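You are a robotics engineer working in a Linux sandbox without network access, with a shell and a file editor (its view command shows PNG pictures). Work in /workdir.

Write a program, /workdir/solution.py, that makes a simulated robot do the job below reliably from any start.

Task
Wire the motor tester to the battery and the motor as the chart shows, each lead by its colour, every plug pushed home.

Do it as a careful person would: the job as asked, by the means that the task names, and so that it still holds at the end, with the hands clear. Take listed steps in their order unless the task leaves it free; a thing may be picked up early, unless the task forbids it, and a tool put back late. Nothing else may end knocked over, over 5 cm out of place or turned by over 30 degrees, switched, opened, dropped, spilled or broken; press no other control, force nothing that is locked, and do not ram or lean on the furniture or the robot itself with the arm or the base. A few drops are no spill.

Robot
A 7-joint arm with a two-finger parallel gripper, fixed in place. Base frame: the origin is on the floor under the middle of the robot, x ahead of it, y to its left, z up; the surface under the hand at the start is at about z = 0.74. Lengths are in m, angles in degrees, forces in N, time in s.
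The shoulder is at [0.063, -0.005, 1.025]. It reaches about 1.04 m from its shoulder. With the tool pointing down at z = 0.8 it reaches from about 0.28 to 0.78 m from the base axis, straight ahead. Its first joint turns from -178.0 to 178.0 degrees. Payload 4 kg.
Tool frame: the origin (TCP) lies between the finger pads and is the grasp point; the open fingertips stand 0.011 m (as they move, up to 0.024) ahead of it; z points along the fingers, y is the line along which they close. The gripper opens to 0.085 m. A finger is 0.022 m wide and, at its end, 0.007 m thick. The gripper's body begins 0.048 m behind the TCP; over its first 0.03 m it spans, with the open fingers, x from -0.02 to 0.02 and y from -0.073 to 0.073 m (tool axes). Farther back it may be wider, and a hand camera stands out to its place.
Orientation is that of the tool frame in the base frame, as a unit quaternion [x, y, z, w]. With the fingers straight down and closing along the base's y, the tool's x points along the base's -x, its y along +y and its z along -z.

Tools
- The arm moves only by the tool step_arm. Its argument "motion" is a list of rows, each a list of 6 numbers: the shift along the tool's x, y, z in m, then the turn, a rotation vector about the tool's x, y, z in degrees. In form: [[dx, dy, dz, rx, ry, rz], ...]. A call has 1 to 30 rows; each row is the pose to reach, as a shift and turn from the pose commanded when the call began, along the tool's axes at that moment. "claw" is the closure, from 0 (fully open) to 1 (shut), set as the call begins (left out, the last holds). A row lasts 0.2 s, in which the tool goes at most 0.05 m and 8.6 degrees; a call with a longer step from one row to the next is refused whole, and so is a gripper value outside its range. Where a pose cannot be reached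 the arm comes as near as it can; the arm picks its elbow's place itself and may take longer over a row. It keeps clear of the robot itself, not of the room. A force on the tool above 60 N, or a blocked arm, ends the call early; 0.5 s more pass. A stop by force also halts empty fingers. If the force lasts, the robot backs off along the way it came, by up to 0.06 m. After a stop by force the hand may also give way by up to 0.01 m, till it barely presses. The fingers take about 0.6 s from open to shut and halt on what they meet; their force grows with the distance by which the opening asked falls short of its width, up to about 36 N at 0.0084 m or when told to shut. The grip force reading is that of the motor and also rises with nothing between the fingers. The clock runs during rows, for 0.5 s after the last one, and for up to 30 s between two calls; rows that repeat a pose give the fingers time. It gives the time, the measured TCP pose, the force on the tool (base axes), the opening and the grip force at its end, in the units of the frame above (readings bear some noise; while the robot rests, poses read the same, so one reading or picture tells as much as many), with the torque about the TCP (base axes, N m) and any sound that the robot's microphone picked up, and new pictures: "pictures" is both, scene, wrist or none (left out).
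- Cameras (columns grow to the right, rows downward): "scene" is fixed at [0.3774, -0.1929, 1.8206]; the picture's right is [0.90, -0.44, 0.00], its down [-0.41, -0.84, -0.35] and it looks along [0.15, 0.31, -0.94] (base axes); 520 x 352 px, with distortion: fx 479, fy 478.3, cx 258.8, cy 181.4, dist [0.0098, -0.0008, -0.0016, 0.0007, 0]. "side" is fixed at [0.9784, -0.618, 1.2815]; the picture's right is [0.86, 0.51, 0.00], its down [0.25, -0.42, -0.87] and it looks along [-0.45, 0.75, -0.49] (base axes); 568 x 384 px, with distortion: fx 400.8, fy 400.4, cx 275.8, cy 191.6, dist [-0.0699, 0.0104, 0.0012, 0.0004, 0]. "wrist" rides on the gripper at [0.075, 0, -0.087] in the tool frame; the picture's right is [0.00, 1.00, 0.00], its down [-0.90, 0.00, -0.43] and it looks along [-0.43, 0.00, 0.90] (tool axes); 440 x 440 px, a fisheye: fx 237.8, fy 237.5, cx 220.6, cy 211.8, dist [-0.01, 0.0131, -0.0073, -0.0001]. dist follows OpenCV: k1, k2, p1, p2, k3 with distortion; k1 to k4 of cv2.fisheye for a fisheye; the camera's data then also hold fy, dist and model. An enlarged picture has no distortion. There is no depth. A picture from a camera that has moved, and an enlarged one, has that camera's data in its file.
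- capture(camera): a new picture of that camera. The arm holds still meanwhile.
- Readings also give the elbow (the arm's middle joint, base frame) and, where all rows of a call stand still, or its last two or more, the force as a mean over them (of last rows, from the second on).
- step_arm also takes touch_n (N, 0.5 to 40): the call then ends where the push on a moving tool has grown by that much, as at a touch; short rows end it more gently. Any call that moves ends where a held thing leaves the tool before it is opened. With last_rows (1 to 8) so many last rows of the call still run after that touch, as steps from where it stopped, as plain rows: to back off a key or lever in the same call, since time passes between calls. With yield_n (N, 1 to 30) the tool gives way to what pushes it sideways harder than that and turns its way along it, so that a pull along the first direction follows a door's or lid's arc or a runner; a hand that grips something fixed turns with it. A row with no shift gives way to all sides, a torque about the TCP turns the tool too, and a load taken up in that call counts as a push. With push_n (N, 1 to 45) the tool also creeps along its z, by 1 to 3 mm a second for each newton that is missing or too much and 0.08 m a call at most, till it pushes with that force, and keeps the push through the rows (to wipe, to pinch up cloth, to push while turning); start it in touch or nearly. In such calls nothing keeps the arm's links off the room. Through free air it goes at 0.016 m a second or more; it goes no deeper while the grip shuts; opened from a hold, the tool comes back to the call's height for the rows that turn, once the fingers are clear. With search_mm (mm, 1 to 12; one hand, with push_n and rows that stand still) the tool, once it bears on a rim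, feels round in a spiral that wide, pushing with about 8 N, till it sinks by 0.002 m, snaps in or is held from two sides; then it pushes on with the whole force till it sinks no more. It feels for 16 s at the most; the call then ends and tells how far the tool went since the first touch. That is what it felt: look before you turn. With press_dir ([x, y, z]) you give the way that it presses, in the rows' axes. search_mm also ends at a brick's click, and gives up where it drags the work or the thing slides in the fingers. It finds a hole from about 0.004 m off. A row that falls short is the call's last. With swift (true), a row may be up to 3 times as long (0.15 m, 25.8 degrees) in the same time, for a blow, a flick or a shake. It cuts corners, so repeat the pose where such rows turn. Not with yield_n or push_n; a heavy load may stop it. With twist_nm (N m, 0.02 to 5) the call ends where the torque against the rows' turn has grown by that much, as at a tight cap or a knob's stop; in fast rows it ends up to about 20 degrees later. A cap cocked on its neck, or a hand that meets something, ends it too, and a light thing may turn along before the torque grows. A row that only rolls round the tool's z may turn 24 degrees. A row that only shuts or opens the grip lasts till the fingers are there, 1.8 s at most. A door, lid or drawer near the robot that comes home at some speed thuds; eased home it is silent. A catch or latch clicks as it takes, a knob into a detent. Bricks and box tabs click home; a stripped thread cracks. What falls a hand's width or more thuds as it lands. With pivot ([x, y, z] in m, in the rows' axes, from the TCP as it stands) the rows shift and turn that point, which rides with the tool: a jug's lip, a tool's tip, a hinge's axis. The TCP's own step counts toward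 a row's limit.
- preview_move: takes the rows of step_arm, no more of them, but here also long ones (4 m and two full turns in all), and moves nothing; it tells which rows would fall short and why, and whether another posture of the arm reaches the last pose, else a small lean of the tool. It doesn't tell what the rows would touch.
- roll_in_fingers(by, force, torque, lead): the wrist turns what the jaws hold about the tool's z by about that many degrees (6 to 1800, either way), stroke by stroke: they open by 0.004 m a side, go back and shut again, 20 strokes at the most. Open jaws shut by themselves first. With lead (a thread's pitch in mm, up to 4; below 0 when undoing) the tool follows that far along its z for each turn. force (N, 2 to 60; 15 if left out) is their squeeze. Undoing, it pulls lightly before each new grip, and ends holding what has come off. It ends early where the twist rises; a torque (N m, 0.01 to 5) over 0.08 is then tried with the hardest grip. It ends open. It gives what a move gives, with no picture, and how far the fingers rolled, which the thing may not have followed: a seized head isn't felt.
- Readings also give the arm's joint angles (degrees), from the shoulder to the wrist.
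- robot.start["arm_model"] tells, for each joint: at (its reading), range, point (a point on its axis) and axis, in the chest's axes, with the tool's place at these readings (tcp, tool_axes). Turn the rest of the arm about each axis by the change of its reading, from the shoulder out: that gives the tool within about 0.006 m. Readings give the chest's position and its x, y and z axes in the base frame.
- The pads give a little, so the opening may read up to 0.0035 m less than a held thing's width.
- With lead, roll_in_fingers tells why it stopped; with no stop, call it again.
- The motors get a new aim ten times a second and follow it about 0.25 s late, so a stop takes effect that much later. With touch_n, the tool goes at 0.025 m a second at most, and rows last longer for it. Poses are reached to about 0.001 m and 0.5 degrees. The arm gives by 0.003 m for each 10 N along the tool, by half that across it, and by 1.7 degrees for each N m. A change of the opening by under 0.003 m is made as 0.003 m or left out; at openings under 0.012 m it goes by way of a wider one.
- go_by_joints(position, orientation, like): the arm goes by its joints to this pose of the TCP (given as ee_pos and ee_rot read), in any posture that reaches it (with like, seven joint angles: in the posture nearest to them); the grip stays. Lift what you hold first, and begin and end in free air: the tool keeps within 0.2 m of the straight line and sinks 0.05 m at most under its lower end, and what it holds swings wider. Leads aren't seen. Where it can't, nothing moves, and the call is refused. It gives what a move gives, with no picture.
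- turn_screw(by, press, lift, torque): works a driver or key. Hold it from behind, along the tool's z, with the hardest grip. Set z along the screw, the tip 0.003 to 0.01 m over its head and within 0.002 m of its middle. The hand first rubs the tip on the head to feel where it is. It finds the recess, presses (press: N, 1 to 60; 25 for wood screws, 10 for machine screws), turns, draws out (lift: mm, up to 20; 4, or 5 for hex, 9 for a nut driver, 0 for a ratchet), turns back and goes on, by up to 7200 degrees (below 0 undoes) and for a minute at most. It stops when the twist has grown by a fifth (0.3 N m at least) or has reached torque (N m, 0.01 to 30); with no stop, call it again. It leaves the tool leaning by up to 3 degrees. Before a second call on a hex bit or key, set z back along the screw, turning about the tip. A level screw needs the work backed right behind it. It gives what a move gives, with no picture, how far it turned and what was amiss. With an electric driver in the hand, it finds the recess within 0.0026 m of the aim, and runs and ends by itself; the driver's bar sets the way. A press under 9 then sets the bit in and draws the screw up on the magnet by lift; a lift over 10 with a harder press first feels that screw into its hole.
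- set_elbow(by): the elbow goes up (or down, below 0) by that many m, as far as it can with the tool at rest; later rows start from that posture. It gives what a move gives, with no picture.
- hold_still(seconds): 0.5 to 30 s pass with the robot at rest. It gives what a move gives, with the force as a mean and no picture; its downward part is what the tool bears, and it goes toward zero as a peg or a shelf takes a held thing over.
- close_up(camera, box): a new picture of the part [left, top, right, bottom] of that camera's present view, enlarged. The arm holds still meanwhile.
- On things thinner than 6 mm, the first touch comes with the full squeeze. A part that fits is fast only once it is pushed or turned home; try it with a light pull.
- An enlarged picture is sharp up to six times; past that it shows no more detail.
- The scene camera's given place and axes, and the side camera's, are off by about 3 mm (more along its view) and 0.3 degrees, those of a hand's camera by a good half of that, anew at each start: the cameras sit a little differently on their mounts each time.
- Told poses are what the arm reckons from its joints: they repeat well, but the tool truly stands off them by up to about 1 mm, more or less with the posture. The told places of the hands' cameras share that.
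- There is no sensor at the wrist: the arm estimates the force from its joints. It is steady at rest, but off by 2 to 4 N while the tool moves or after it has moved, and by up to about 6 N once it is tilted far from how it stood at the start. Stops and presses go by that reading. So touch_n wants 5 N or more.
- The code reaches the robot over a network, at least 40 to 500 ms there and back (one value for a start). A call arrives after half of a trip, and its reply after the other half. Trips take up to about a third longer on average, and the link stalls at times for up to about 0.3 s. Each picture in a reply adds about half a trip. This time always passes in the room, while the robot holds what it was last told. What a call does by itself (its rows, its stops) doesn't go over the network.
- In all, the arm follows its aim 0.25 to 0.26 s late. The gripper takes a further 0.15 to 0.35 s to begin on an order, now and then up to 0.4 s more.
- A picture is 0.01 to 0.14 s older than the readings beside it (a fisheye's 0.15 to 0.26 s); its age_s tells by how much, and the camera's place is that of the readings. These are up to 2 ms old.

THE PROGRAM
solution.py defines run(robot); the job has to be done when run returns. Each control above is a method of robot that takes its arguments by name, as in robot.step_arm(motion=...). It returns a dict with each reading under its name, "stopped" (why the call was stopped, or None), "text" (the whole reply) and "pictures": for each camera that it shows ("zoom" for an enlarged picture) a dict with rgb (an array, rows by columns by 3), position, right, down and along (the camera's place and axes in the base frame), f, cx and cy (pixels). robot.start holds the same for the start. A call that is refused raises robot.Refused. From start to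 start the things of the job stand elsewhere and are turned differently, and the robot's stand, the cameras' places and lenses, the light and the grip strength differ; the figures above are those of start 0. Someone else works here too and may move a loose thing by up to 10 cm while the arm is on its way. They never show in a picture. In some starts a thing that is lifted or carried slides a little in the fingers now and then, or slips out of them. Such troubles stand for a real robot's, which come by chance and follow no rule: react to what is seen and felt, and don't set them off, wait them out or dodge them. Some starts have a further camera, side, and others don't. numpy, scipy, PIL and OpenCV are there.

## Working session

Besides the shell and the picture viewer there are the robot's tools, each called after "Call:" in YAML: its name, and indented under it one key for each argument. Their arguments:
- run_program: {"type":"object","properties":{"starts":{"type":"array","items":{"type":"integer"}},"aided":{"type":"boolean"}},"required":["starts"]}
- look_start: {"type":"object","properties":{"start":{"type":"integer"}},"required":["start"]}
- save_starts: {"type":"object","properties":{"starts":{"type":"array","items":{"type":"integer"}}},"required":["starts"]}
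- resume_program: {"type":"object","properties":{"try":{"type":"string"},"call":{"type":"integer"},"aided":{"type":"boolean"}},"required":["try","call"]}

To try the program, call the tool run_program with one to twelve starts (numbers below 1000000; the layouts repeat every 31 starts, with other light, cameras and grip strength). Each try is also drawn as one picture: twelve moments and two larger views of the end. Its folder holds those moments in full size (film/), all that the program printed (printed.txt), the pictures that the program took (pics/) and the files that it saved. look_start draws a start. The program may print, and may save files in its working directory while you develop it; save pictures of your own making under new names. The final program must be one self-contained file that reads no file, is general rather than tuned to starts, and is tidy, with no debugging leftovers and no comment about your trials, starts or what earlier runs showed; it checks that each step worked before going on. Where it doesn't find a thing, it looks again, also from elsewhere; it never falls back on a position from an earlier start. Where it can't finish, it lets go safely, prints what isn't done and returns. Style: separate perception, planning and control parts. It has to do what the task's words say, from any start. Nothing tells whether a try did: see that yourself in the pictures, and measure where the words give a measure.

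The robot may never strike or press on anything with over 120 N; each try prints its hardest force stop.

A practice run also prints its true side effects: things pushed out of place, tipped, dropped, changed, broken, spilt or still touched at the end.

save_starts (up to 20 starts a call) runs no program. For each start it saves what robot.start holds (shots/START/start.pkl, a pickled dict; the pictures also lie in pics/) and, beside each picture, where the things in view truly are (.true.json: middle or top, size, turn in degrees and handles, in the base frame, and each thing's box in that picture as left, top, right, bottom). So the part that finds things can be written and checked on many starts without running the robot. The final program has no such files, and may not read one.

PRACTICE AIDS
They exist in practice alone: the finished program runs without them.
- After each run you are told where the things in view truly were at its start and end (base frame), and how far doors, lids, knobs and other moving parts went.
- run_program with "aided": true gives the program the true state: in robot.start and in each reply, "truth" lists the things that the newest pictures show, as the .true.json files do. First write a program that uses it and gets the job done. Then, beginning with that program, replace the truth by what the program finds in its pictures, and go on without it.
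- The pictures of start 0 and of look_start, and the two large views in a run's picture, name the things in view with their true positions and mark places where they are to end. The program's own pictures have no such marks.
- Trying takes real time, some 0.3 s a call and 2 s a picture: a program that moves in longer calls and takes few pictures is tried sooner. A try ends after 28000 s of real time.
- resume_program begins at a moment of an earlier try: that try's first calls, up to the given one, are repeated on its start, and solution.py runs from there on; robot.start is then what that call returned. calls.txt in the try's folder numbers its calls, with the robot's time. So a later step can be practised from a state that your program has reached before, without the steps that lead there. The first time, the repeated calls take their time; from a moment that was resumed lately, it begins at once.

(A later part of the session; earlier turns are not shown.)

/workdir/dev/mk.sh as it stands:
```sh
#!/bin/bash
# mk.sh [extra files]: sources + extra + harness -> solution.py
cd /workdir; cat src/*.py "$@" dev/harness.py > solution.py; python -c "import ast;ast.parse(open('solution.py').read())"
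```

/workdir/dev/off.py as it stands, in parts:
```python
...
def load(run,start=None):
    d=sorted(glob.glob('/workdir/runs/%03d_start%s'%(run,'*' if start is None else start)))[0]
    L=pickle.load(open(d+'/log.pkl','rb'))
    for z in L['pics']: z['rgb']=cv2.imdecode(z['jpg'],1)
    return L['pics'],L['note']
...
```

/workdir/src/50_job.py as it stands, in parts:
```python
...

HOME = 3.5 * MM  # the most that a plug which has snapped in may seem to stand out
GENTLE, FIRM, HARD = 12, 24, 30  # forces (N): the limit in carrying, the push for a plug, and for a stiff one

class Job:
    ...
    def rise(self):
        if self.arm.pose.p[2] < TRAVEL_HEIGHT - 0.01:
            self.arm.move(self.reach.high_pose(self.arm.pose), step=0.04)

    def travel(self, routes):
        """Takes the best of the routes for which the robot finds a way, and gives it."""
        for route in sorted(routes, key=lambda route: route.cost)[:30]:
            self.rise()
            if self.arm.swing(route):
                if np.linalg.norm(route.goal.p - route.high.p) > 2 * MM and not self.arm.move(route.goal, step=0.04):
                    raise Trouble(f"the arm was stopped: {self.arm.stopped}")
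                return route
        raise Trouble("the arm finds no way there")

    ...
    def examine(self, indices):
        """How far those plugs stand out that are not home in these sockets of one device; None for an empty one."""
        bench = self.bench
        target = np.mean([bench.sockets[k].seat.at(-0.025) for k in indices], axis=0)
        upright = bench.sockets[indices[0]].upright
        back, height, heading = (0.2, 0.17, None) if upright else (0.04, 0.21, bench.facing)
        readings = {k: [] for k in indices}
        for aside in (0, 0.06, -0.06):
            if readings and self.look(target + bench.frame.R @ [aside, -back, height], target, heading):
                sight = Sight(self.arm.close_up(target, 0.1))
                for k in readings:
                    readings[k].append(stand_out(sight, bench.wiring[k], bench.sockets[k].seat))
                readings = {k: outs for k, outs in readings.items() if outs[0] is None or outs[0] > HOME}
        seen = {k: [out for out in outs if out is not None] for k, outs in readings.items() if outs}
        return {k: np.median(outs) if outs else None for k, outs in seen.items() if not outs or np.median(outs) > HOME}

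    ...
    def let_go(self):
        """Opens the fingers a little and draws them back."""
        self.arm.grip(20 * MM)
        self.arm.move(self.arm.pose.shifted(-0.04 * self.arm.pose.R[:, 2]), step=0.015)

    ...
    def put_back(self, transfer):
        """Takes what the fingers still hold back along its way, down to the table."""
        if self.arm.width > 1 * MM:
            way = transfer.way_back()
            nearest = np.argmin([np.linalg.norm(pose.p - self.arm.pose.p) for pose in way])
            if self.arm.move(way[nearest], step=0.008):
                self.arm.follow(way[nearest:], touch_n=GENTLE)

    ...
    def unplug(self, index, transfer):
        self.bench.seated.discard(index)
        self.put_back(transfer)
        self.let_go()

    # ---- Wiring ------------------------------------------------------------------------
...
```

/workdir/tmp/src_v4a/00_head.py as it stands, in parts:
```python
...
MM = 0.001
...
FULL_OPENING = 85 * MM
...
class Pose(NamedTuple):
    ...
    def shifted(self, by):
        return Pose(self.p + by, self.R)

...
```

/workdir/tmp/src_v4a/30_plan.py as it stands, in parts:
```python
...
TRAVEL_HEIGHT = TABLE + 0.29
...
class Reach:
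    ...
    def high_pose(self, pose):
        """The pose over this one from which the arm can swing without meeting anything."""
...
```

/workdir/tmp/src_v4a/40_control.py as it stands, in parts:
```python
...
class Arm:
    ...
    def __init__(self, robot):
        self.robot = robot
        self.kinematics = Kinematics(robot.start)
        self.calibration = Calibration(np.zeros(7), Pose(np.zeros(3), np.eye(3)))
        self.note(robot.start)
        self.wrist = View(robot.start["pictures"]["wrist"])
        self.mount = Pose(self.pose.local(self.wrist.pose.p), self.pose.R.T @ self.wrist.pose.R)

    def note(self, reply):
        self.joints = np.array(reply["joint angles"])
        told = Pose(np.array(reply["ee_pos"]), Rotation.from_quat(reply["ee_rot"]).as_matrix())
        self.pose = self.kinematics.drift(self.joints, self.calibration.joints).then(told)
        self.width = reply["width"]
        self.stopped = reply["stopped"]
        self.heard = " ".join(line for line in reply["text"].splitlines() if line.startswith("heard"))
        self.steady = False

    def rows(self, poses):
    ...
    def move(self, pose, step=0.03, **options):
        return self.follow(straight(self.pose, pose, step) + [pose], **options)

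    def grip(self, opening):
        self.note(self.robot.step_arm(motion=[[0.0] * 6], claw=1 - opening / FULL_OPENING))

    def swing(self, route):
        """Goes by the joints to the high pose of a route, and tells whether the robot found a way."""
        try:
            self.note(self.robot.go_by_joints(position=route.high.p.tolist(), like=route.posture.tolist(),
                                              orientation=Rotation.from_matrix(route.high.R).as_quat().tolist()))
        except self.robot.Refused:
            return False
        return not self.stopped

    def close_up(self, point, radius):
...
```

View /workdir/runs/038_start92/film.png

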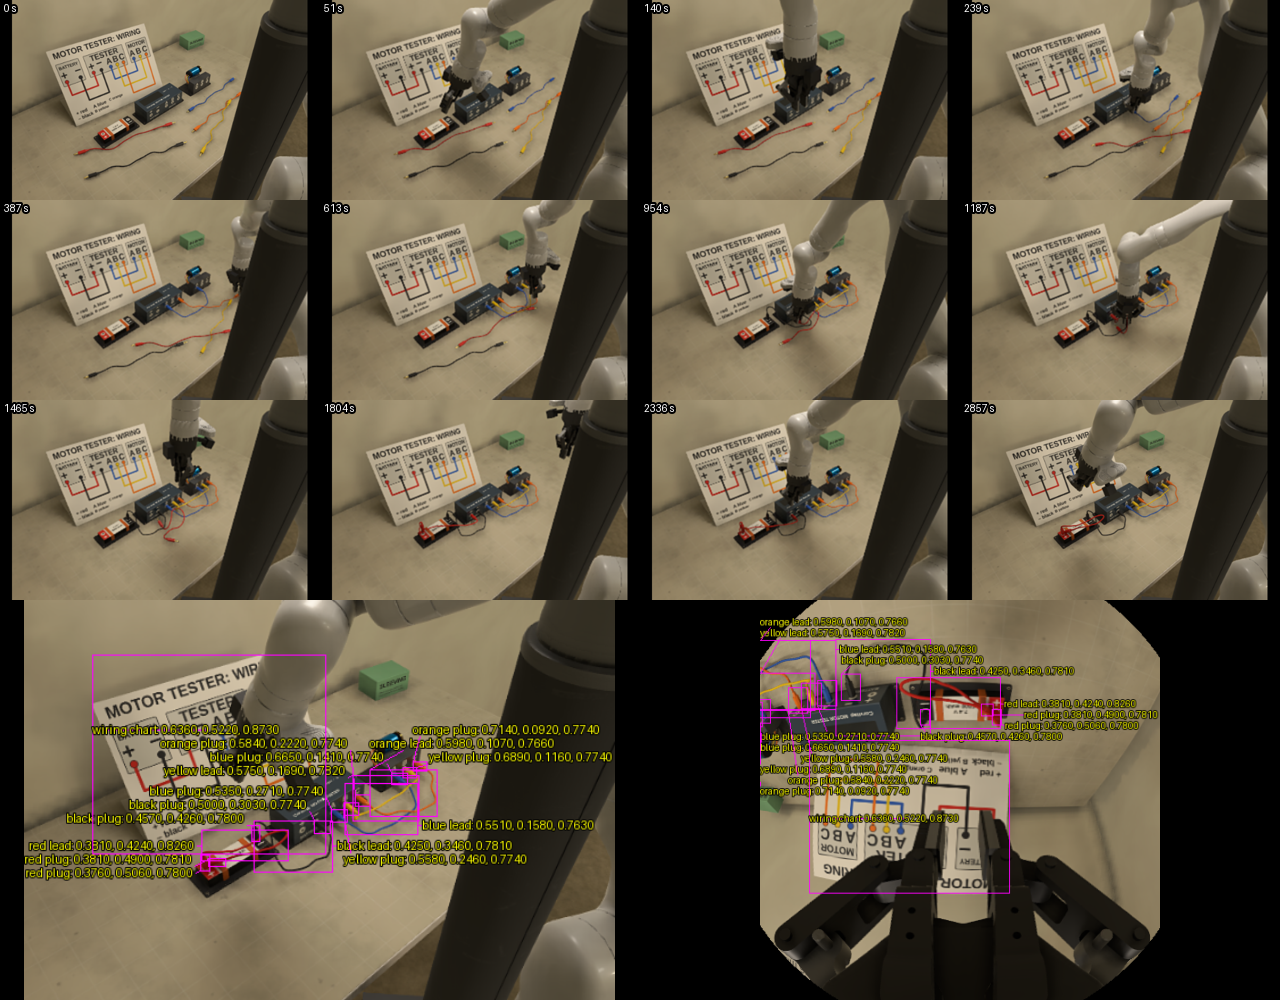

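```bash
cd /workdir && cat tmp/w6.py; python tmp/w6.py 38 92 242 243 244; awk '/1715\|p245/{f=1} f' runs/038_start92/ev.txt | cut -c1-190 | grep -v "down err" | tail -60; python - <<'EOF'
import pickle
d=pickle.load(open('runs/038_start92/log.pkl','rb'))
for c,n,k,t in d['note']['log']:
    if 822<=c<=830: print(c,n,k,t[:700].replace('\n',' | '))
EOF
```

```text
import sys; sys.path.insert(0,'/workdir')
from dev.off import *
ims=[]
run,s=int(sys.argv[1]),int(sys.argv[2])
pics,note=load(run,s)
for i in map(int,sys.argv[3:]): ims.append(label(bgr(pics[i]),f'{s} p{i}',440))
sheet(ims,4,'tmp/a.png')
[1262|2397|p467] drag red [-156, -145, 6]
[1269|2412|p469] inspect cable ([-224, -56, 20] h96 p0 m0.97) was [-233, -57, 2]
[1273|2420|p469] take tilt 0 open 14 sink 4.7 cost 0 turn 0 end 6 roll 0 w 2.6 to [-452, -71, 6] [53, 43, -2, 97, 2, 39, -5]
[1274|2431|p469] STOP step_arm stopped in row 15: the force on the tool passed its limit at 60 N (the readings are from after the stop); the commanded  [5.5, -2.8, 0.5]
[1274|2431|p469] ODD put back 2.6
[1278|2447|p469] == attempt red 2
[1303|2478|p485] survey 4 red:[-293,-118],[-296,76]?
[1310|2502|p487] inspect plug ([-293, -118, 6] h150 p0 m0.87) was [-293, -118, 6]
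[1314|2510|p487] take tilt 10 open 20 sink 4.7 cost 4 turn 300 end 0 roll 0 w 11.6 to [-82, 0, 34] [41, 42, -26, 114, -151, -21, -161]
[1320|2536|p487] push 4 tip [0.27, 0.12, 1.13] ang 1.5 heard: snap |  w 11.6 [-1, 77, -85, 98, -96, -78, 129]
[1327|2547|p488] out red -82 m 0.9 0.0
[1327|2547|p488] out black -47 m 0.57 1.5
[1327|2547|p488] out blue 0 m 0.74 -0.5
[1327|2547|p488] out yellow 35 m 0.88 1.75
[1327|2547|p488] out orange 70 m 0.88 -0.25
[1332|2566|p489] out blue 184 m 0.94 0.0
[1332|2566|p489] out yellow 219 m 0.8 0.75
[1332|2566|p489] out orange 254 m 0.91 0.0
[1337|2578|p490] out red -278 m -0.04 None
[1337|2578|p490] out black -164 m 0.92 0.5
[1342|2587|p491] out red -278 m -0.08 None
[1347|2596|p492] out red -278 m 0.03 None
[1347|2596|p492] == attempt red 0
[1372|2634|p508] survey 4 red:[-260,-4]?
[1372|2634|p508] drag red [-260, -4, 2]
[1379|2654|p510] inspect cable ([-194, -36, 26] h171 p0 m0.98) was [-193, -30, 2]
[1383|2661|p510] take tilt 0 open 14 sink 4.7 cost 0 turn 31 end -68 roll 0 w 2.6 to [-210, -88, 6] [50, 44, -1, 93, 1, 42, -106]
[1386|2673|p510] == attempt red 0
[1387|2676|p510] STOP step_arm stopped in row 6: the force on the tool passed its limit at 68 N (the readings are from after the stop); the commanded p [11.9, 3.4, -17.8]
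[1388|2678|p510] STOP go_by_joints the force on the tool passed its limit at 70 N (the readings are from after the stop); the commanded pose is now the mea [13.2, 4.7, -23.6]
[1389|2679|p510] STOP step_arm stopped in row 3: the force on the tool passed its limit at 66 N (the readings are from after the stop); the commanded p [10.9, 9.7, -25.7]
[1390|2681|p510] STOP go_by_joints the force on the tool passed its limit at 65 N (the readings are from after the stop); the commanded pose is now the mea [13.8, 5.3, -24.0]
[1391|2682|p510] STOP step_arm stopped in row 3: the force on the tool passed its limit at 62 N (the readings are from after the stop); the commanded p [11.1, 9.0, -25.7]
[1392|2684|p510] STOP go_by_joints the force on the tool passed its limit at 65 N (the readings are from after the stop); the commanded pose is now the mea [12.3, 10.5, -25.8]
[1393|2685|p510] STOP step_arm stopped in row 3: the force on the tool passed its limit at 62 N (the readings are from after the stop); the commanded p [7.5, 9.3, -23.2]
[1394|2688|p510] STOP go_by_joints the force on the tool passed its limit at 63 N (the readings are from after the stop); the commanded pose is now the mea [12.2, 10.5, -21.9]
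[1395|2689|p510] STOP step_arm stopped in row 3: the force on the tool passed its limit at 63 N (the readings are from after the stop); the commanded p [9.9, 9.3, -22.6]
[1396|2691|p510] HEARD go_by_joints heard: pop
[1401|2693|p514] survey 1 red:[-73,-109]
[1401|2693|p514] take None
[1401|2693|p514] drag red [-73, -109, 6]
[1408|2711|p516] inspect cable ([-122, -125, 22] h153 p0 m0.88) was [-121, -123, 2]
[1412|2719|p516] take tilt 0 open 14 sink 4.7 cost 0 turn -85 end -22 roll 0 w 3.3 to [-130, -154, 6] [31, 38, -16, 112, 19, 32, 47]
[1415|2730|p516] == attempt red 0
[1422|2737|p520] survey 1 red:[-114,-217]
[1429|2764|p522] inspect plug ([-114, -218, 6] h-13 p0 m0.85) was [-114, -217, 6]
[1433|2772|p522] take tilt 45 open 20 sink 4.7 cost 1 turn -137 end 120 roll 0 w 11.6 to [-278, 44, 30] [56, 56, -25, 111, -126, -71, 0]
[1438|2797|p522] push 4 tip [0.51, 0.15, 0.19] ang 0.9 heard: snap |  w 11.6 [94, 60, 24, 79, -148, -53, -118]
[1445|2819|p523] out red -82 m 0.0 None
[1445|2819|p523] out black -47 m 0.6 1.25
[1445|2819|p523] out blue 0 m 0.73 -0.5
[1445|2819|p523] out yellow 35 m 0.86 1.5
[1445|2819|p523] out orange 70 m 0.86 -0.25
[1450|2826|p524] out red -82 m 0.0 None
[1455|2834|p525] out red -82 m 0.0 None
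[1460|2843|p526] out blue 184 m 0.94 0.25
[1460|2843|p526] out yellow 219 m 0.79 1.0
[1460|2843|p526] out orange 254 m 0.87 0.25
[1465|2854|p527] out red -278 m 0.62 0.25
[1465|2854|p527] out black -164 m 0.93 0.5
822 step_arm {'motion': 4} clock: 1704.2 | ee_pos: [0.3561, 0.502, 0.8235] | ee_rot: [-0.121, 0.915, 0.051, 0.382] | contact_force: [-0.8, 0.2, 3.9] | torque: [-0.03, -0.2, -0.02] | width: 0.0205 | grasp_force: 0.1 | joint angles: [79.2, 45.9, 0.0, 105.5, 84.3, 40.0, 42.0] | elbow: [0.1221, 0.2961, 1.317] | joints allow a turn about the tool's z of: [270.0, -130.0] | chest position: [0.0001, -0.0001, 1.0249] | chest axes: [[1.0, 0.0, 0.0], [0.0, 1.0, 0.0001], [0.0, -0.0001, 1.0]]
823 step_arm {'motion': 7, 'touch_n': 12} clock: 1707.0 | ee_pos: [0.3563, 0.5019, 0.8022] | ee_rot: [-0.121, 0.917, 0.048, 0.377] | contact_force: [-1.1, 0.2, 4.6] | torque: [-0.05, -0.18, 0.1] | width: 0.0201 | grasp_force: 1.9 | joint angles: [79.3, 48.5, 0.4, 105.2, 86.2, 39.1, 39.3] | elbow: [0.1242, 0.3081, 1.3038] | joints allow a turn about the tool's z of: [270.0, -130.0] | chest position: [-0.0, -0.0, 1.0249] | chest axes: [[1.0, 0.0, 0.0001], [0.0, 1.0, 0.0], [-0.0001, 0.0, 1.0]]
824 step_arm {'motion': 1, 'claw': 1.0} clock: 1709.1 | ee_pos: [0.355, 0.5021, 0.8021] | ee_rot: [-0.12, 0.916, 0.049, 0.379] | contact_force: [-1.0, -1.9, 4.4] | mean force: [-2.21, -0.11, 4.58] | torque: [0.13, 0.0, 0.23] | width: 0.0125 | grasp_force: 23.3 | joint angles: [79.5, 48.5, 0.5, 105.3, 86.5, 39.2, 38.6] | elbow: [0.1231, 0.309, 1.304] | joints allow a turn about the tool's z of: [270.0, -130.0] | chest position: [-0.0, -0.0001, 1.0249] | chest axes: [[1.0, 0.0, 0.0001], [0.0, 1.0, 0.0001], [-0.0001, -0.0001, 1.0]]
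825 step_arm {'motion': 10, 'push_n': 30, 'press_dir': [0.7071067811865475, 0.0, 0.7071067811865476], 'pivot': [0.01746553749530772, 0.0, 0.04531873375215418]} clock: 1711.9 | ee_pos: [0.3561, 0.5027, 0.7982] | ee_rot: [-0.115, 0.912, 0.053, 0.391] | contact_force: [-7.3, -4.8, 29.7] | mean force: [-7.17, -4.1, 25.18] | torque: [-0.17, -0.61, -0.16] | width: 0.0129 | grasp_force: 25.4 | joint angles: [80.6, 49.7, 1.2, 105.6, 89.0, 40.2, 34.6] | elbow: [0.1179, 0.3161, 1.2969] | joints allow a turn about the tool's z of: [210.0, -140.0] | chest position: [-0.0005, -0.0006, 1.0246] | chest axes: [[1.0, 0.0, 0.0005], [0.0, 1.0, 0.0006], [-0.0005, -0.0006, 1.0]]
826 step_arm {'motion': 5} clock: 1713.8 | ee_pos: [0.3564, 0.5013, 0.8028] | ee_rot: [-0.129, 0.922, 0.046, 0.362] | contact_force: [-2.8, 2.9, -1.8] | torque: [-0.07, -0.01, -0.13] | width: 0.0129 | grasp_force: 25.6 | joint angles: [77.5, 47.6, -0.8, 104.9, 84.3, 37.9, 43.1] | elbow: [0.1331, 0.3019, 1.309] | joints allow a turn about the tool's z of: [290.0, -130.0] | chest position: [0.0001, 0.0002, 1.0247] | chest axes: [[1.0, 0.0, 0.0], [0.0, 1.0, -0.0001], [0.0, 0.0001, 1.0]]
827 step_arm {'motion': 20, 'touch_n': 12} clock: 1715.3 | ee_pos: [0.3582, 0.4997, 0.8094] | ee_rot: [-0.126, 0.919, 0.045, 0.37] | contact_force: [-0.4, 0.2, 1.1] | torque: [-0.07, -0.06, 0.0] | width: 0.0069 | grasp_force: 8.9 | joint angles: [77.9, 47.1, -0.6, 105.0, 84.1, 38.9, 43.2] | elbow: [0.13, 0.3, 1.311] | joints allow a turn about the tool's z of: [290.0, -130.0] | chest position: [0.0001, 0.0001, 1.0247] | chest axes: [[1.0, 0.0, 0.0], [0.0, 1.0, 0.0], [0.0, 0.0, 1.0]] | heard: pop | stops so far: 1, the hardest at 60 N | stopped in row 1: the force on the tool passed its limit at 60 N (the readings are from after the stop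); the commanded pose is now the measured one
828 step_arm {'motion': 1, 'claw': 0.7647058823529411} clock: 1716.9 | ee_pos: [0.3577, 0.4997, 0.8088] | ee_rot: [-0.126, 0.922, 0.044, 0.365] | contact_force: [-0.3, 0.9, 0.2] | mean force: [-0.38, 0.58, 0.54] | torque: [-0.06, -0.18, -0.06] | width: 0.0195 | grasp_force: 0.1 | joint angles: [77.4, 47.0, -1.0, 104.8, 83.3, 38.7, 44.2] | elbow: [0.1319, 0.2991, 1.312] | joints allow a turn about the tool's z of: [290.0, -130.0] | chest position: [0.0001, 0.0001, 1.0247] | chest axes: [[1.0, 0.0, 0.0], [0.0, 1.0, 0.0], [0.0, 0.0, 1.0]] | stops so far: 1, the hardest at 60 N
829 step_arm {'motion': 4} clock: 1718.6 | ee_pos: [0.3308, 0.4931, 0.8375] | ee_rot: [-0.126, 0.922, 0.044, 0.365] | contact_force: [-0.2, 0.6, 1.2] | torque: [-0.2, -0.09, -0.1] | width: 0.0195 | grasp_force: 0.1 | joint angles: [79.2, 42.8, -3.1, 106.7, 78.9, 41.8, 47.0] | elbow: [0.1191, 0.2789, 1.3341] | joints allow a turn about the tool's z of: [260.0, -130.0] | chest position: [0.0001, 0.0001, 1.0247] | chest axes: [[1.0, 0.0, 0.0], [0.0, 1.0, 0.0], [0.0, 0.0, 1.0]] | stops so far: 1, the hardest at 60 N
830 step_arm {'motion': 6} clock: 1720.7 | ee_pos: [0.3302, 0.4929, 1.0304] | ee_rot: [-0.126, 0.921, 0.044, 0.365] | contact_force: [-0.4, -0.9, 0.1] | torque: [0.01, -0.05, 0.08] | width: 0.0195 | grasp_force: 0.1 | joint angles: [72.5, 24.5, -12.6, 95.1, 56.5, 57.5, 81.5] | elbow: [0.117, 0.164, 1.4081] | joints allow a turn about the tool's z of: [190.0, -100.0] | chest position: [0.0001, 0.0001, 1.0247] | chest axes: [[1.0, 0.0, 0.0], [0.0, 1.0, 0.0], [0.0, 0.0, 1.0]] | stops so far: 1, the hardest at 60 N
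```

View /workdir/tmp/a.png

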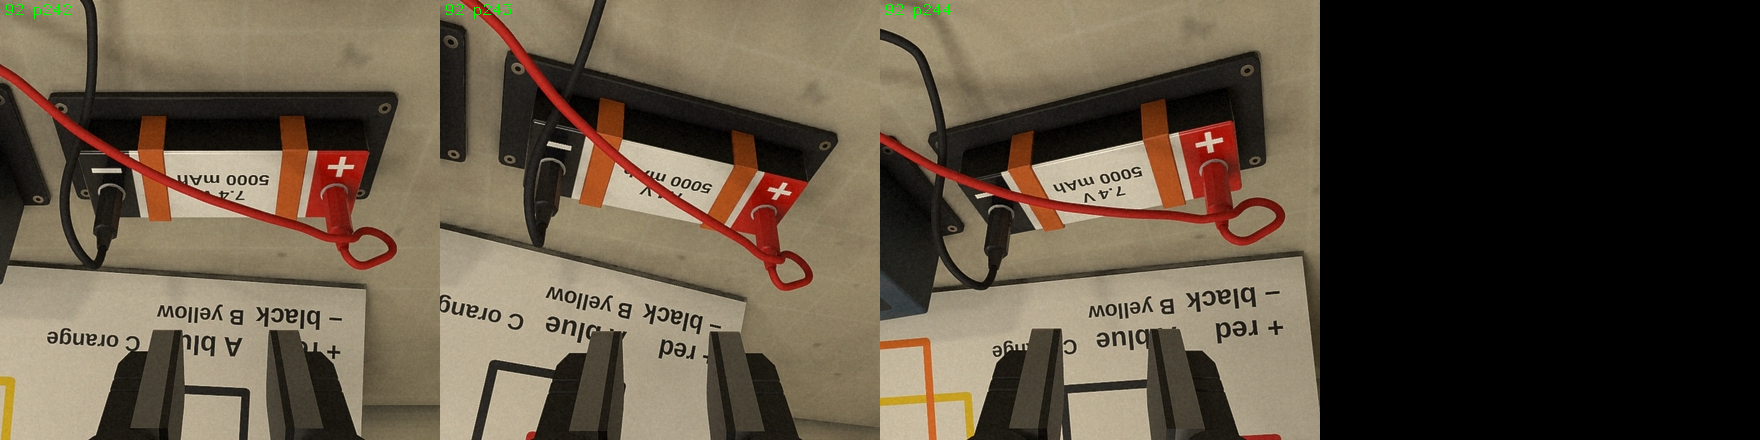

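```bash
cd /workdir && dev/mk.sh dev/x_mend.py && echo ok
```

```text
ok
```

Call:
run_program:
  starts: [3,14]

```text
start 3: the program ran to its end; ended at 1843 s after 958 calls; force stops 0; side effects: none; picture: runs/039_start3/film.png
truly, at the start (base frame, m): black lead middle [0.32, 0.588, 0.743]; black plug middle [0.244, 0.734, 0.746], turned 48.0 degrees; black plug middle [0.418, 0.454, 0.746], turned -163.0 degrees; red lead middle [0.211, 0.433, 0.743]; red plug middle [0.115, 0.579, 0.746], turned -149.0 degrees; red plug middle [0.312, 0.29, 0.746], turned 39.0 degrees; blue lead middle [0.475, 0.176, 0.743]; blue plug middle [0.395, 0.307, 0.746], turned -149.0 degrees; blue plug middle [0.559, 0.048, 0.746], turned 33.0 degrees; yellow lead middle [0.69, 0.17, 0.743]; yellow plug middle [0.591, 0.286, 0.746], turned -140.0 degrees; yellow plug middle [0.79, 0.054, 0.746], turned -139.0 degrees; orange lead middle [0.486, 0.095, 0.743]; orange plug middle [0.397, 0.221, 0.746], turned 108.0 degrees; orange plug middle [0.597, -0.01, 0.746], turned 84.0 degrees
truly, at the end (base frame, m): black lead middle [0.389, 0.463, 0.785]; black plug middle [0.422, 0.532, 0.78], turned -104.0 degrees; black plug middle [0.465, 0.41, 0.774], turned -46.0 degrees; red lead middle [0.355, 0.508, 0.789]; red plug middle [0.341, 0.612, 0.78], turned -61.0 degrees; red plug middle [0.441, 0.436, 0.774], turned -97.0 degrees; blue lead middle [0.515, 0.264, 0.765]; blue plug middle [0.499, 0.378, 0.774], turned 122.0 degrees; blue plug middle [0.629, 0.248, 0.774], turned -59.0 degrees; yellow lead middle [0.557, 0.254, 0.762]; yellow plug middle [0.524, 0.353, 0.774], turned 135.0 degrees; yellow plug middle [0.654, 0.223, 0.774], turned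 135.0 degrees; orange lead middle [0.562, 0.211, 0.766]; orange plug middle [0.549, 0.328, 0.774], turned 134.0 degrees; orange plug middle [0.679, 0.198, 0.774], turned -46.0 degrees; wiring chart middle [0.613, 0.552, 0.873], turned -42.0 degrees
seated 10 cpu 76

start 14: the program ran to its end; ended at 1759 s after 1022 calls; force stops 0; side effects: none; picture: runs/039_start14/film.png
truly, at the start (base frame, m): black lead middle [0.354, 0.399, 0.743]; black plug middle [0.235, 0.514, 0.746], turned 73.0 degrees; black plug middle [0.472, 0.285, 0.746], turned 149.0 degrees; red lead middle [0.255, 0.376, 0.743]; red plug middle [0.118, 0.485, 0.746], turned -131.0 degrees; red plug middle [0.395, 0.271, 0.746], turned 58.0 degrees; blue lead middle [0.719, 0.083, 0.743]; blue plug middle [0.608, 0.189, 0.746], turned -134.0 degrees; blue plug middle [0.834, -0.018, 0.746], turned 48.0 degrees; yellow lead middle [0.606, 0.068, 0.743]; yellow plug middle [0.494, 0.172, 0.746], turned -134.0 degrees; yellow plug middle [0.718, -0.036, 0.746], turned -132.0 degrees; orange lead middle [0.528, -0.003, 0.743]; orange plug middle [0.418, 0.104, 0.746], turned 45.0 degrees; orange plug middle [0.635, -0.112, 0.746], turned -139.0 degrees
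truly, at the end (base frame, m): black lead middle [0.434, 0.347, 0.773]; black plug middle [0.457, 0.426, 0.78], turned 136.0 degrees; black plug middle [0.501, 0.304, 0.774], turned -45.0 degrees; red lead middle [0.391, 0.4, 0.774]; red plug middle [0.376, 0.506, 0.78], turned -29.0 degrees; red plug middle [0.476, 0.329, 0.774], turned -79.0 degrees; blue lead middle [0.551, 0.156, 0.765]; blue plug middle [0.535, 0.271, 0.774], turned -45.0 degrees; blue plug middle [0.665, 0.141, 0.774], turned -45.0 degrees; yellow lead middle [0.576, 0.13, 0.768]; yellow plug middle [0.559, 0.246, 0.774], turned 138.0 degrees; yellow plug middle [0.689, 0.117, 0.774], turned 135.0 degrees; orange lead middle [0.597, 0.111, 0.767]; orange plug middle [0.584, 0.222, 0.774], turned 156.0 degrees; orange plug middle [0.714, 0.092, 0.774], turned -38.0 degrees; wiring chart middle [0.699, 0.399, 0.873], turned -48.0 degrees
The orange lead to the tester: the plug slipped out of the fingers.
seated 10 cpu 83
```

```bash
cd /workdir && for s in 3 14; do echo $s; grep -E "ODD (exam|regrip|weak)|push 0|HEARD|TROUBLE" runs/039_start$s/ev.txt | cut -c1-150; done
```

```text
3
[79|135|p26] ODD examine {2: None, 3: None, 4: None, 5: None, 6: None}
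[94|155|p29] ODD examine {7: None, 8: None, 9: None}
[109|180|p32] ODD examine {0: None, 1: None}
[183|314|p64] ODD weak push 4.04 
[208|361|p70] ODD weak push 6.02 
[421|746|p140] ODD weak push 6.08 
[447|796|p146] ODD weak push 5.13 
[472|848|p152] ODD weak push 5.01 
[489|874|p155] ODD examine {3: 5.0, 5: 5.0}
[504|894|p158] ODD examine {8: 6.0}
[519|919|p161] ODD examine {0: 5.5, 1: 4.8}
[519|919|p161] ODD regrip 3 5.0
[527|939|p161] push 0 tip [1.92, 0.39, 1.24] ang 2.1 heard: snap | None w 11.5 [46, 46, 1, 88, -1, 38, 1]
[529|942|p161] ODD regrip 5 5.0
[537|957|p161] push 0 tip [0.8, 0.05, 0.79] ang 2.1 heard: snap | None w 11.5 [35, 46, -3, 87, 2, 39, 7]
[539|960|p161] ODD regrip 8 6.0
[547|975|p161] push 0 tip [-0.36, 0.24, 1.62] ang 2.1 heard: snap | None w 11.5 [15, 53, -7, 73, 3, 48, 25]
[549|980|p161] ODD regrip 0 5.5
[557|998|p161] push 0 tip [3.37, 0.06, 1.72] ang 1.3 heard: snap | None w 11.5 [84, 58, -2, 83, 71, 48, 55]
[559|1001|p161] ODD regrip 1 4.75
[567|1018|p161] push 0 tip [3.49, 0.28, 1.44] ang 1.0  | None w 11.5 [76, 52, 1, 98, 86, 38, 44]
[707|1281|p201] push 0 tip [-1.1, 1.79, 1.59] ang 2.5 heard: snap | None w 11.5 [78, 63, 0, 69, -126, -65, -127]
[714|1303|p202] ODD examine {}
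[719|1311|p203] ODD examine {}
[724|1323|p204] ODD examine {}
[724|1323|p204] ODD regrip 3 0.0
[732|1344|p204] push 0 tip [0.83, 0.29, 1.81] ang 2.9  | None w 11.5 [46, 46, 0, 87, 0, 40, 0]
[734|1352|p204] HEARD step_arm heard: pop
[737|1361|p204] ODD regrip 5 0.0
[745|1382|p204] push 0 tip [2.45, 0.31, 3.54] ang 3.0  | None w 11.5 [35, 47, -2, 85, 1, 41, 7]
[747|1391|p204] HEARD step_arm heard: pop
[750|1400|p204] ODD regrip 8 0.0
[758|1419|p204] push 0 tip [0.54, 0.22, 1.63] ang 2.4  | None w 11.5 [14, 53, -8, 72, 4, 49, 24]
[760|1428|p204] HEARD step_arm heard: pop
[763|1436|p204] ODD regrip 0 0.0
[771|1461|p204] push 0 tip [3.41, 0.63, 0.55] ang 1.0  | None w 12.4 [86, 72, -1, 45, 47, 79, 62]
[773|1475|p204] HEARD step_arm heard: pop
[776|1482|p204] ODD regrip 1 0.0
[784|1499|p204] push 0 tip [3.51, 0.45, 2.06] ang 1.6  | None w 11.5 [77, 63, -2, 68, 55, 65, 55]
[786|1512|p204] HEARD step_arm heard: pop
[947|1822|p245] ODD examine {}
[952|1829|p246] ODD examine {}
[957|1841|p247] ODD examine {}
14
[66|109|p18] ODD examine {2: None, 3: None, 4: None, 5: None, 6: None}
[81|128|p21] ODD examine {7: None, 8: None, 9: None}
[96|152|p24] ODD examine {0: None, 1: None}
[246|410|p78] ODD weak push 5.07 
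[271|450|p84] ODD weak push 6.41 
[299|489|p94] TROUBLE the plug slipped out of the fingers
[425|707|p128] ODD weak push 6.34 
[451|753|p134] ODD weak push 4.24 
[476|802|p140] ODD weak push 4.89 
[493|824|p143] ODD examine {3: 4.8, 5: 5.5}
[508|843|p146] ODD examine {8: 5.8}
[523|868|p149] ODD examine {0: 5.5, 1: 4.2}
[523|868|p149] ODD regrip 3 4.75
[531|885|p149] push 0 tip [3.05, 0.58, 3.26] ang 2.3 heard: snap | None w 11.6 [31, 43, -3, 96, 1, 34, 10]
[533|888|p149] ODD regrip 5 5.5
[541|901|p149] push 0 tip [0.0, 0.78, 1.64] ang 2.2 heard: snap | None w 11.6 [20, 44, -6, 92, 3, 36, 17]
[543|904|p149] ODD regrip 8 5.75
[551|919|p149] push 0 tip [0.3, 0.85, 0.97] ang 1.9 heard: snap | None w 11.6 [2, 54, -10, 70, 4, 50, 34]
[553|922|p149] ODD regrip 0 5.5
[561|938|p149] push 0 tip [2.53, -0.3, 3.22] ang 2.0 heard: snap | None w 11.6 [80, 50, 1, 105, 90, 41, 34]
[563|942|p149] ODD regrip 1 4.25
[571|956|p149] push 0 tip [0.18, 0.11, 2.8] ang 1.3 heard: snap | None w 11.6 [70, 54, -3, 92, 66, 55, 43]
[578|968|p150] ODD examine {}
[583|974|p151] ODD examine {}
[588|985|p152] ODD examine {}
[588|985|p152] ODD regrip 3 0.0
[596|1004|p152] push 0 tip [1.9, 0.69, 3.47] ang 2.6  | None w 11.6 [31, 43, -4, 96, 2, 34, 9]
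[598|1012|p152] HEARD step_arm heard: pop
[601|1021|p152] ODD regrip 5 0.0
[609|1041|p152] push 0 tip [0.94, 0.59, 2.03] ang 2.4  | None w 11.6 [21, 45, -5, 91, 2, 37, 18]
[611|1050|p152] HEARD step_arm heard: pop
[614|1058|p152] ODD regrip 8 0.0
[622|1076|p152] push 0 tip [0.83, 0.86, 1.5] ang 2.1  | None w 11.6 [15, 54, 16, 70, -22, 53, 51]
[624|1085|p152] HEARD step_arm heard: pop
[627|1094|p152] ODD regrip 0 0.0
[635|1114|p152] push 0 tip [3.1, 0.13, 1.49] ang 1.3  | None w 12.0 [80, 60, -2, 77, 55, 65, 48]
[637|1127|p152] HEARD step_arm heard: pop
[640|1133|p152] ODD regrip 1 0.0
[648|1149|p152] push 0 tip [1.54, -1.5, -2.97] ang 1.7  | stopped in row 7: the held thing left the tool; the commanded pose is now the measured one w
[649|1150|p152] HEARD step_arm heard: pop
[1011|1740|p283] ODD examine {}
[1016|1747|p284] ODD examine {}
[1021|1757|p285] ODD examine {}
```

```bash
cd /workdir && python - <<'EOF'
p='src/40_control.py'
s=open(p).read()
s=s.replace('''        self.note(robot.start)
''','''        self.popped = False  # whether a plug has been heard to come out
        self.note(robot.start)
''')
s=s.replace('''        self.steady = False
''','''        self.popped |= "pop" in self.heard
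        self.steady = False
''')
s=s.replace('''        except self.robot.Refused:
            return False
        return not self.stopped
''','''        except self.robot.Refused:
            return False
        return True
''')
open(p,'w').write(s)

p='src/50_job.py'
s=open(p).read()
s=s.replace('''HOME = 3.5 * MM  # the most that a plug which has snapped in may seem to stand out
''','''HOME = 3.5 * MM  # the most that a plug may seem to stand out
LATCHED = 9 * MM  # the same, as long as all plugs have snapped in and none has popped out
''')
s=s.replace('''        if self.arm.pose.p[2] < TRAVEL_HEIGHT - 0.01:
            self.arm.move(self.reach.high_pose(self.arm.pose), step=0.04)
''','''        """Lifts the hand to where it can swing; if a lead hangs on the fingers, slackens it and sheds it."""
        low = self.arm.pose
        if low.p[2] < TRAVEL_HEIGHT - 0.01 and not self.arm.move(self.reach.high_pose(low), step=0.04):
            self.arm.move(low.shifted((self.arm.pose.p - low.p) / 2))
            self.arm.grip(FULL_OPENING)
            self.arm.move(self.reach.high_pose(low), touch_n=GENTLE)
            self.arm.grip(20 * MM)
''')
s=s.replace('''                if np.linalg.norm(route.goal.p - route.high.p) > 2 * MM and not self.arm.move(route.goal, step=0.04):
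                    raise Trouble''','''                if not self.arm.stopped and np.linalg.norm(route.goal.p - route.high.p) > 2 * MM:
                    self.arm.move(route.goal, step=0.04)
                if self.arm.stopped:
                    raise Trouble''')
s=s.replace('''        readings = {k: [] for k in indices}
''','''        readings, limit = {k: [] for k in indices}, HOME if self.arm.popped else LATCHED
''')
s=s.replace("outs[0] is None or outs[0] > HOME}","outs[0] is None or outs[0] > limit}")
s=s.replace("if not outs or np.median(outs) > HOME}","if not outs or np.median(outs) > limit}")
s=s.replace('''        self.bench.seated.discard(index)
        self.put_back(transfer)
        self.let_go()
''','''        """Pulls out the plug that the fingers hold, and lays it on the table."""
        self.bench.seated.discard(index)
        popped = self.arm.popped
        self.put_back(transfer)
        self.let_go()
        self.arm.popped = popped
''')
open(p,'w').write(s)
EOF
diff tmp/src_v4a/50_job.py src/50_job.py; dev/mk.sh
```

```text
5c5,6
< HOME = 3.5 * MM  # the most that a plug which has snapped in may seem to stand out
---
> HOME = 3.5 * MM  # the most that a plug may seem to stand out
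> LATCHED = 9 * MM  # the same, as long as all plugs have snapped in and none has popped out
16c17
<         self.snags = 0  # the carries among them in which the lead held the plug back
---
>         self.strain = 0  # the signs, since then, that a lead is tangled
21,22c22,28
<         if self.arm.pose.p[2] < TRAVEL_HEIGHT - 0.01:
<             self.arm.move(self.reach.high_pose(self.arm.pose), step=0.04)
---
>         """Lifts the hand to where it can swing; if a lead hangs on the fingers, slackens it and sheds it."""
>         low = self.arm.pose
>         if low.p[2] < TRAVEL_HEIGHT - 0.01 and not self.arm.move(self.reach.high_pose(low), step=0.04):
>             self.arm.move(low.shifted((self.arm.pose.p - low.p) / 2))
>             self.arm.grip(FULL_OPENING)
>             self.arm.move(self.reach.high_pose(low), touch_n=GENTLE)
>             self.arm.grip(20 * MM)
29c35,37
<                 if np.linalg.norm(route.goal.p - route.high.p) > 2 * MM and not self.arm.move(route.goal, step=0.04):
---
>                 if not self.arm.stopped and np.linalg.norm(route.goal.p - route.high.p) > 2 * MM:
>                     self.arm.move(route.goal, step=0.04)
>                 if self.arm.stopped:
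142c150
<         readings = {k: [] for k in indices}
---
>         readings, limit = {k: [] for k in indices}, HOME if self.arm.popped else LATCHED
148c156
<                 readings = {k: outs for k, outs in readings.items() if outs[0] is None or outs[0] > HOME}
---
>                 readings = {k: outs for k, outs in readings.items() if outs[0] is None or outs[0] > limit}
150c158
<         return {k: np.median(outs) if outs else None for k, outs in seen.items() if not outs or np.median(outs) > HOME}
---
>         return {k: np.median(outs) if outs else None for k, outs in seen.items() if not outs or np.median(outs) > limit}
203c211
<             self.snags += 1
---
>             self.strain += 2
239a248
>         """Pulls out the plug that the fingers hold, and lays it on the table."""
240a250
>         popped = self.arm.popped
242a253
>         self.arm.popped = popped
270c281
<         self.tried, self.failures, self.snags = [], 0, 0
---
>         self.tried, self.failures, self.strain = [], 0, 0
285c296
<         self.snags = 0
---
>         self.strain = 0
290,291c301,304
<             end = end_for(bench, index, leads[colour])
<             self.drag(colour, 1 - end, leads | {colour: leads[colour].near(end)}, sights)
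---
>             own = end_for(bench, index, leads[colour])
>             for end in (own, 1 - own):
>                 if self.drag(colour, 1 - end, leads | {colour: leads[colour].near(end)}, sights):
>                     break
299a313
>             self.strain += 1
317c331
<                 if self.snags >= 3:
---
>                 if self.strain >= 8:
```

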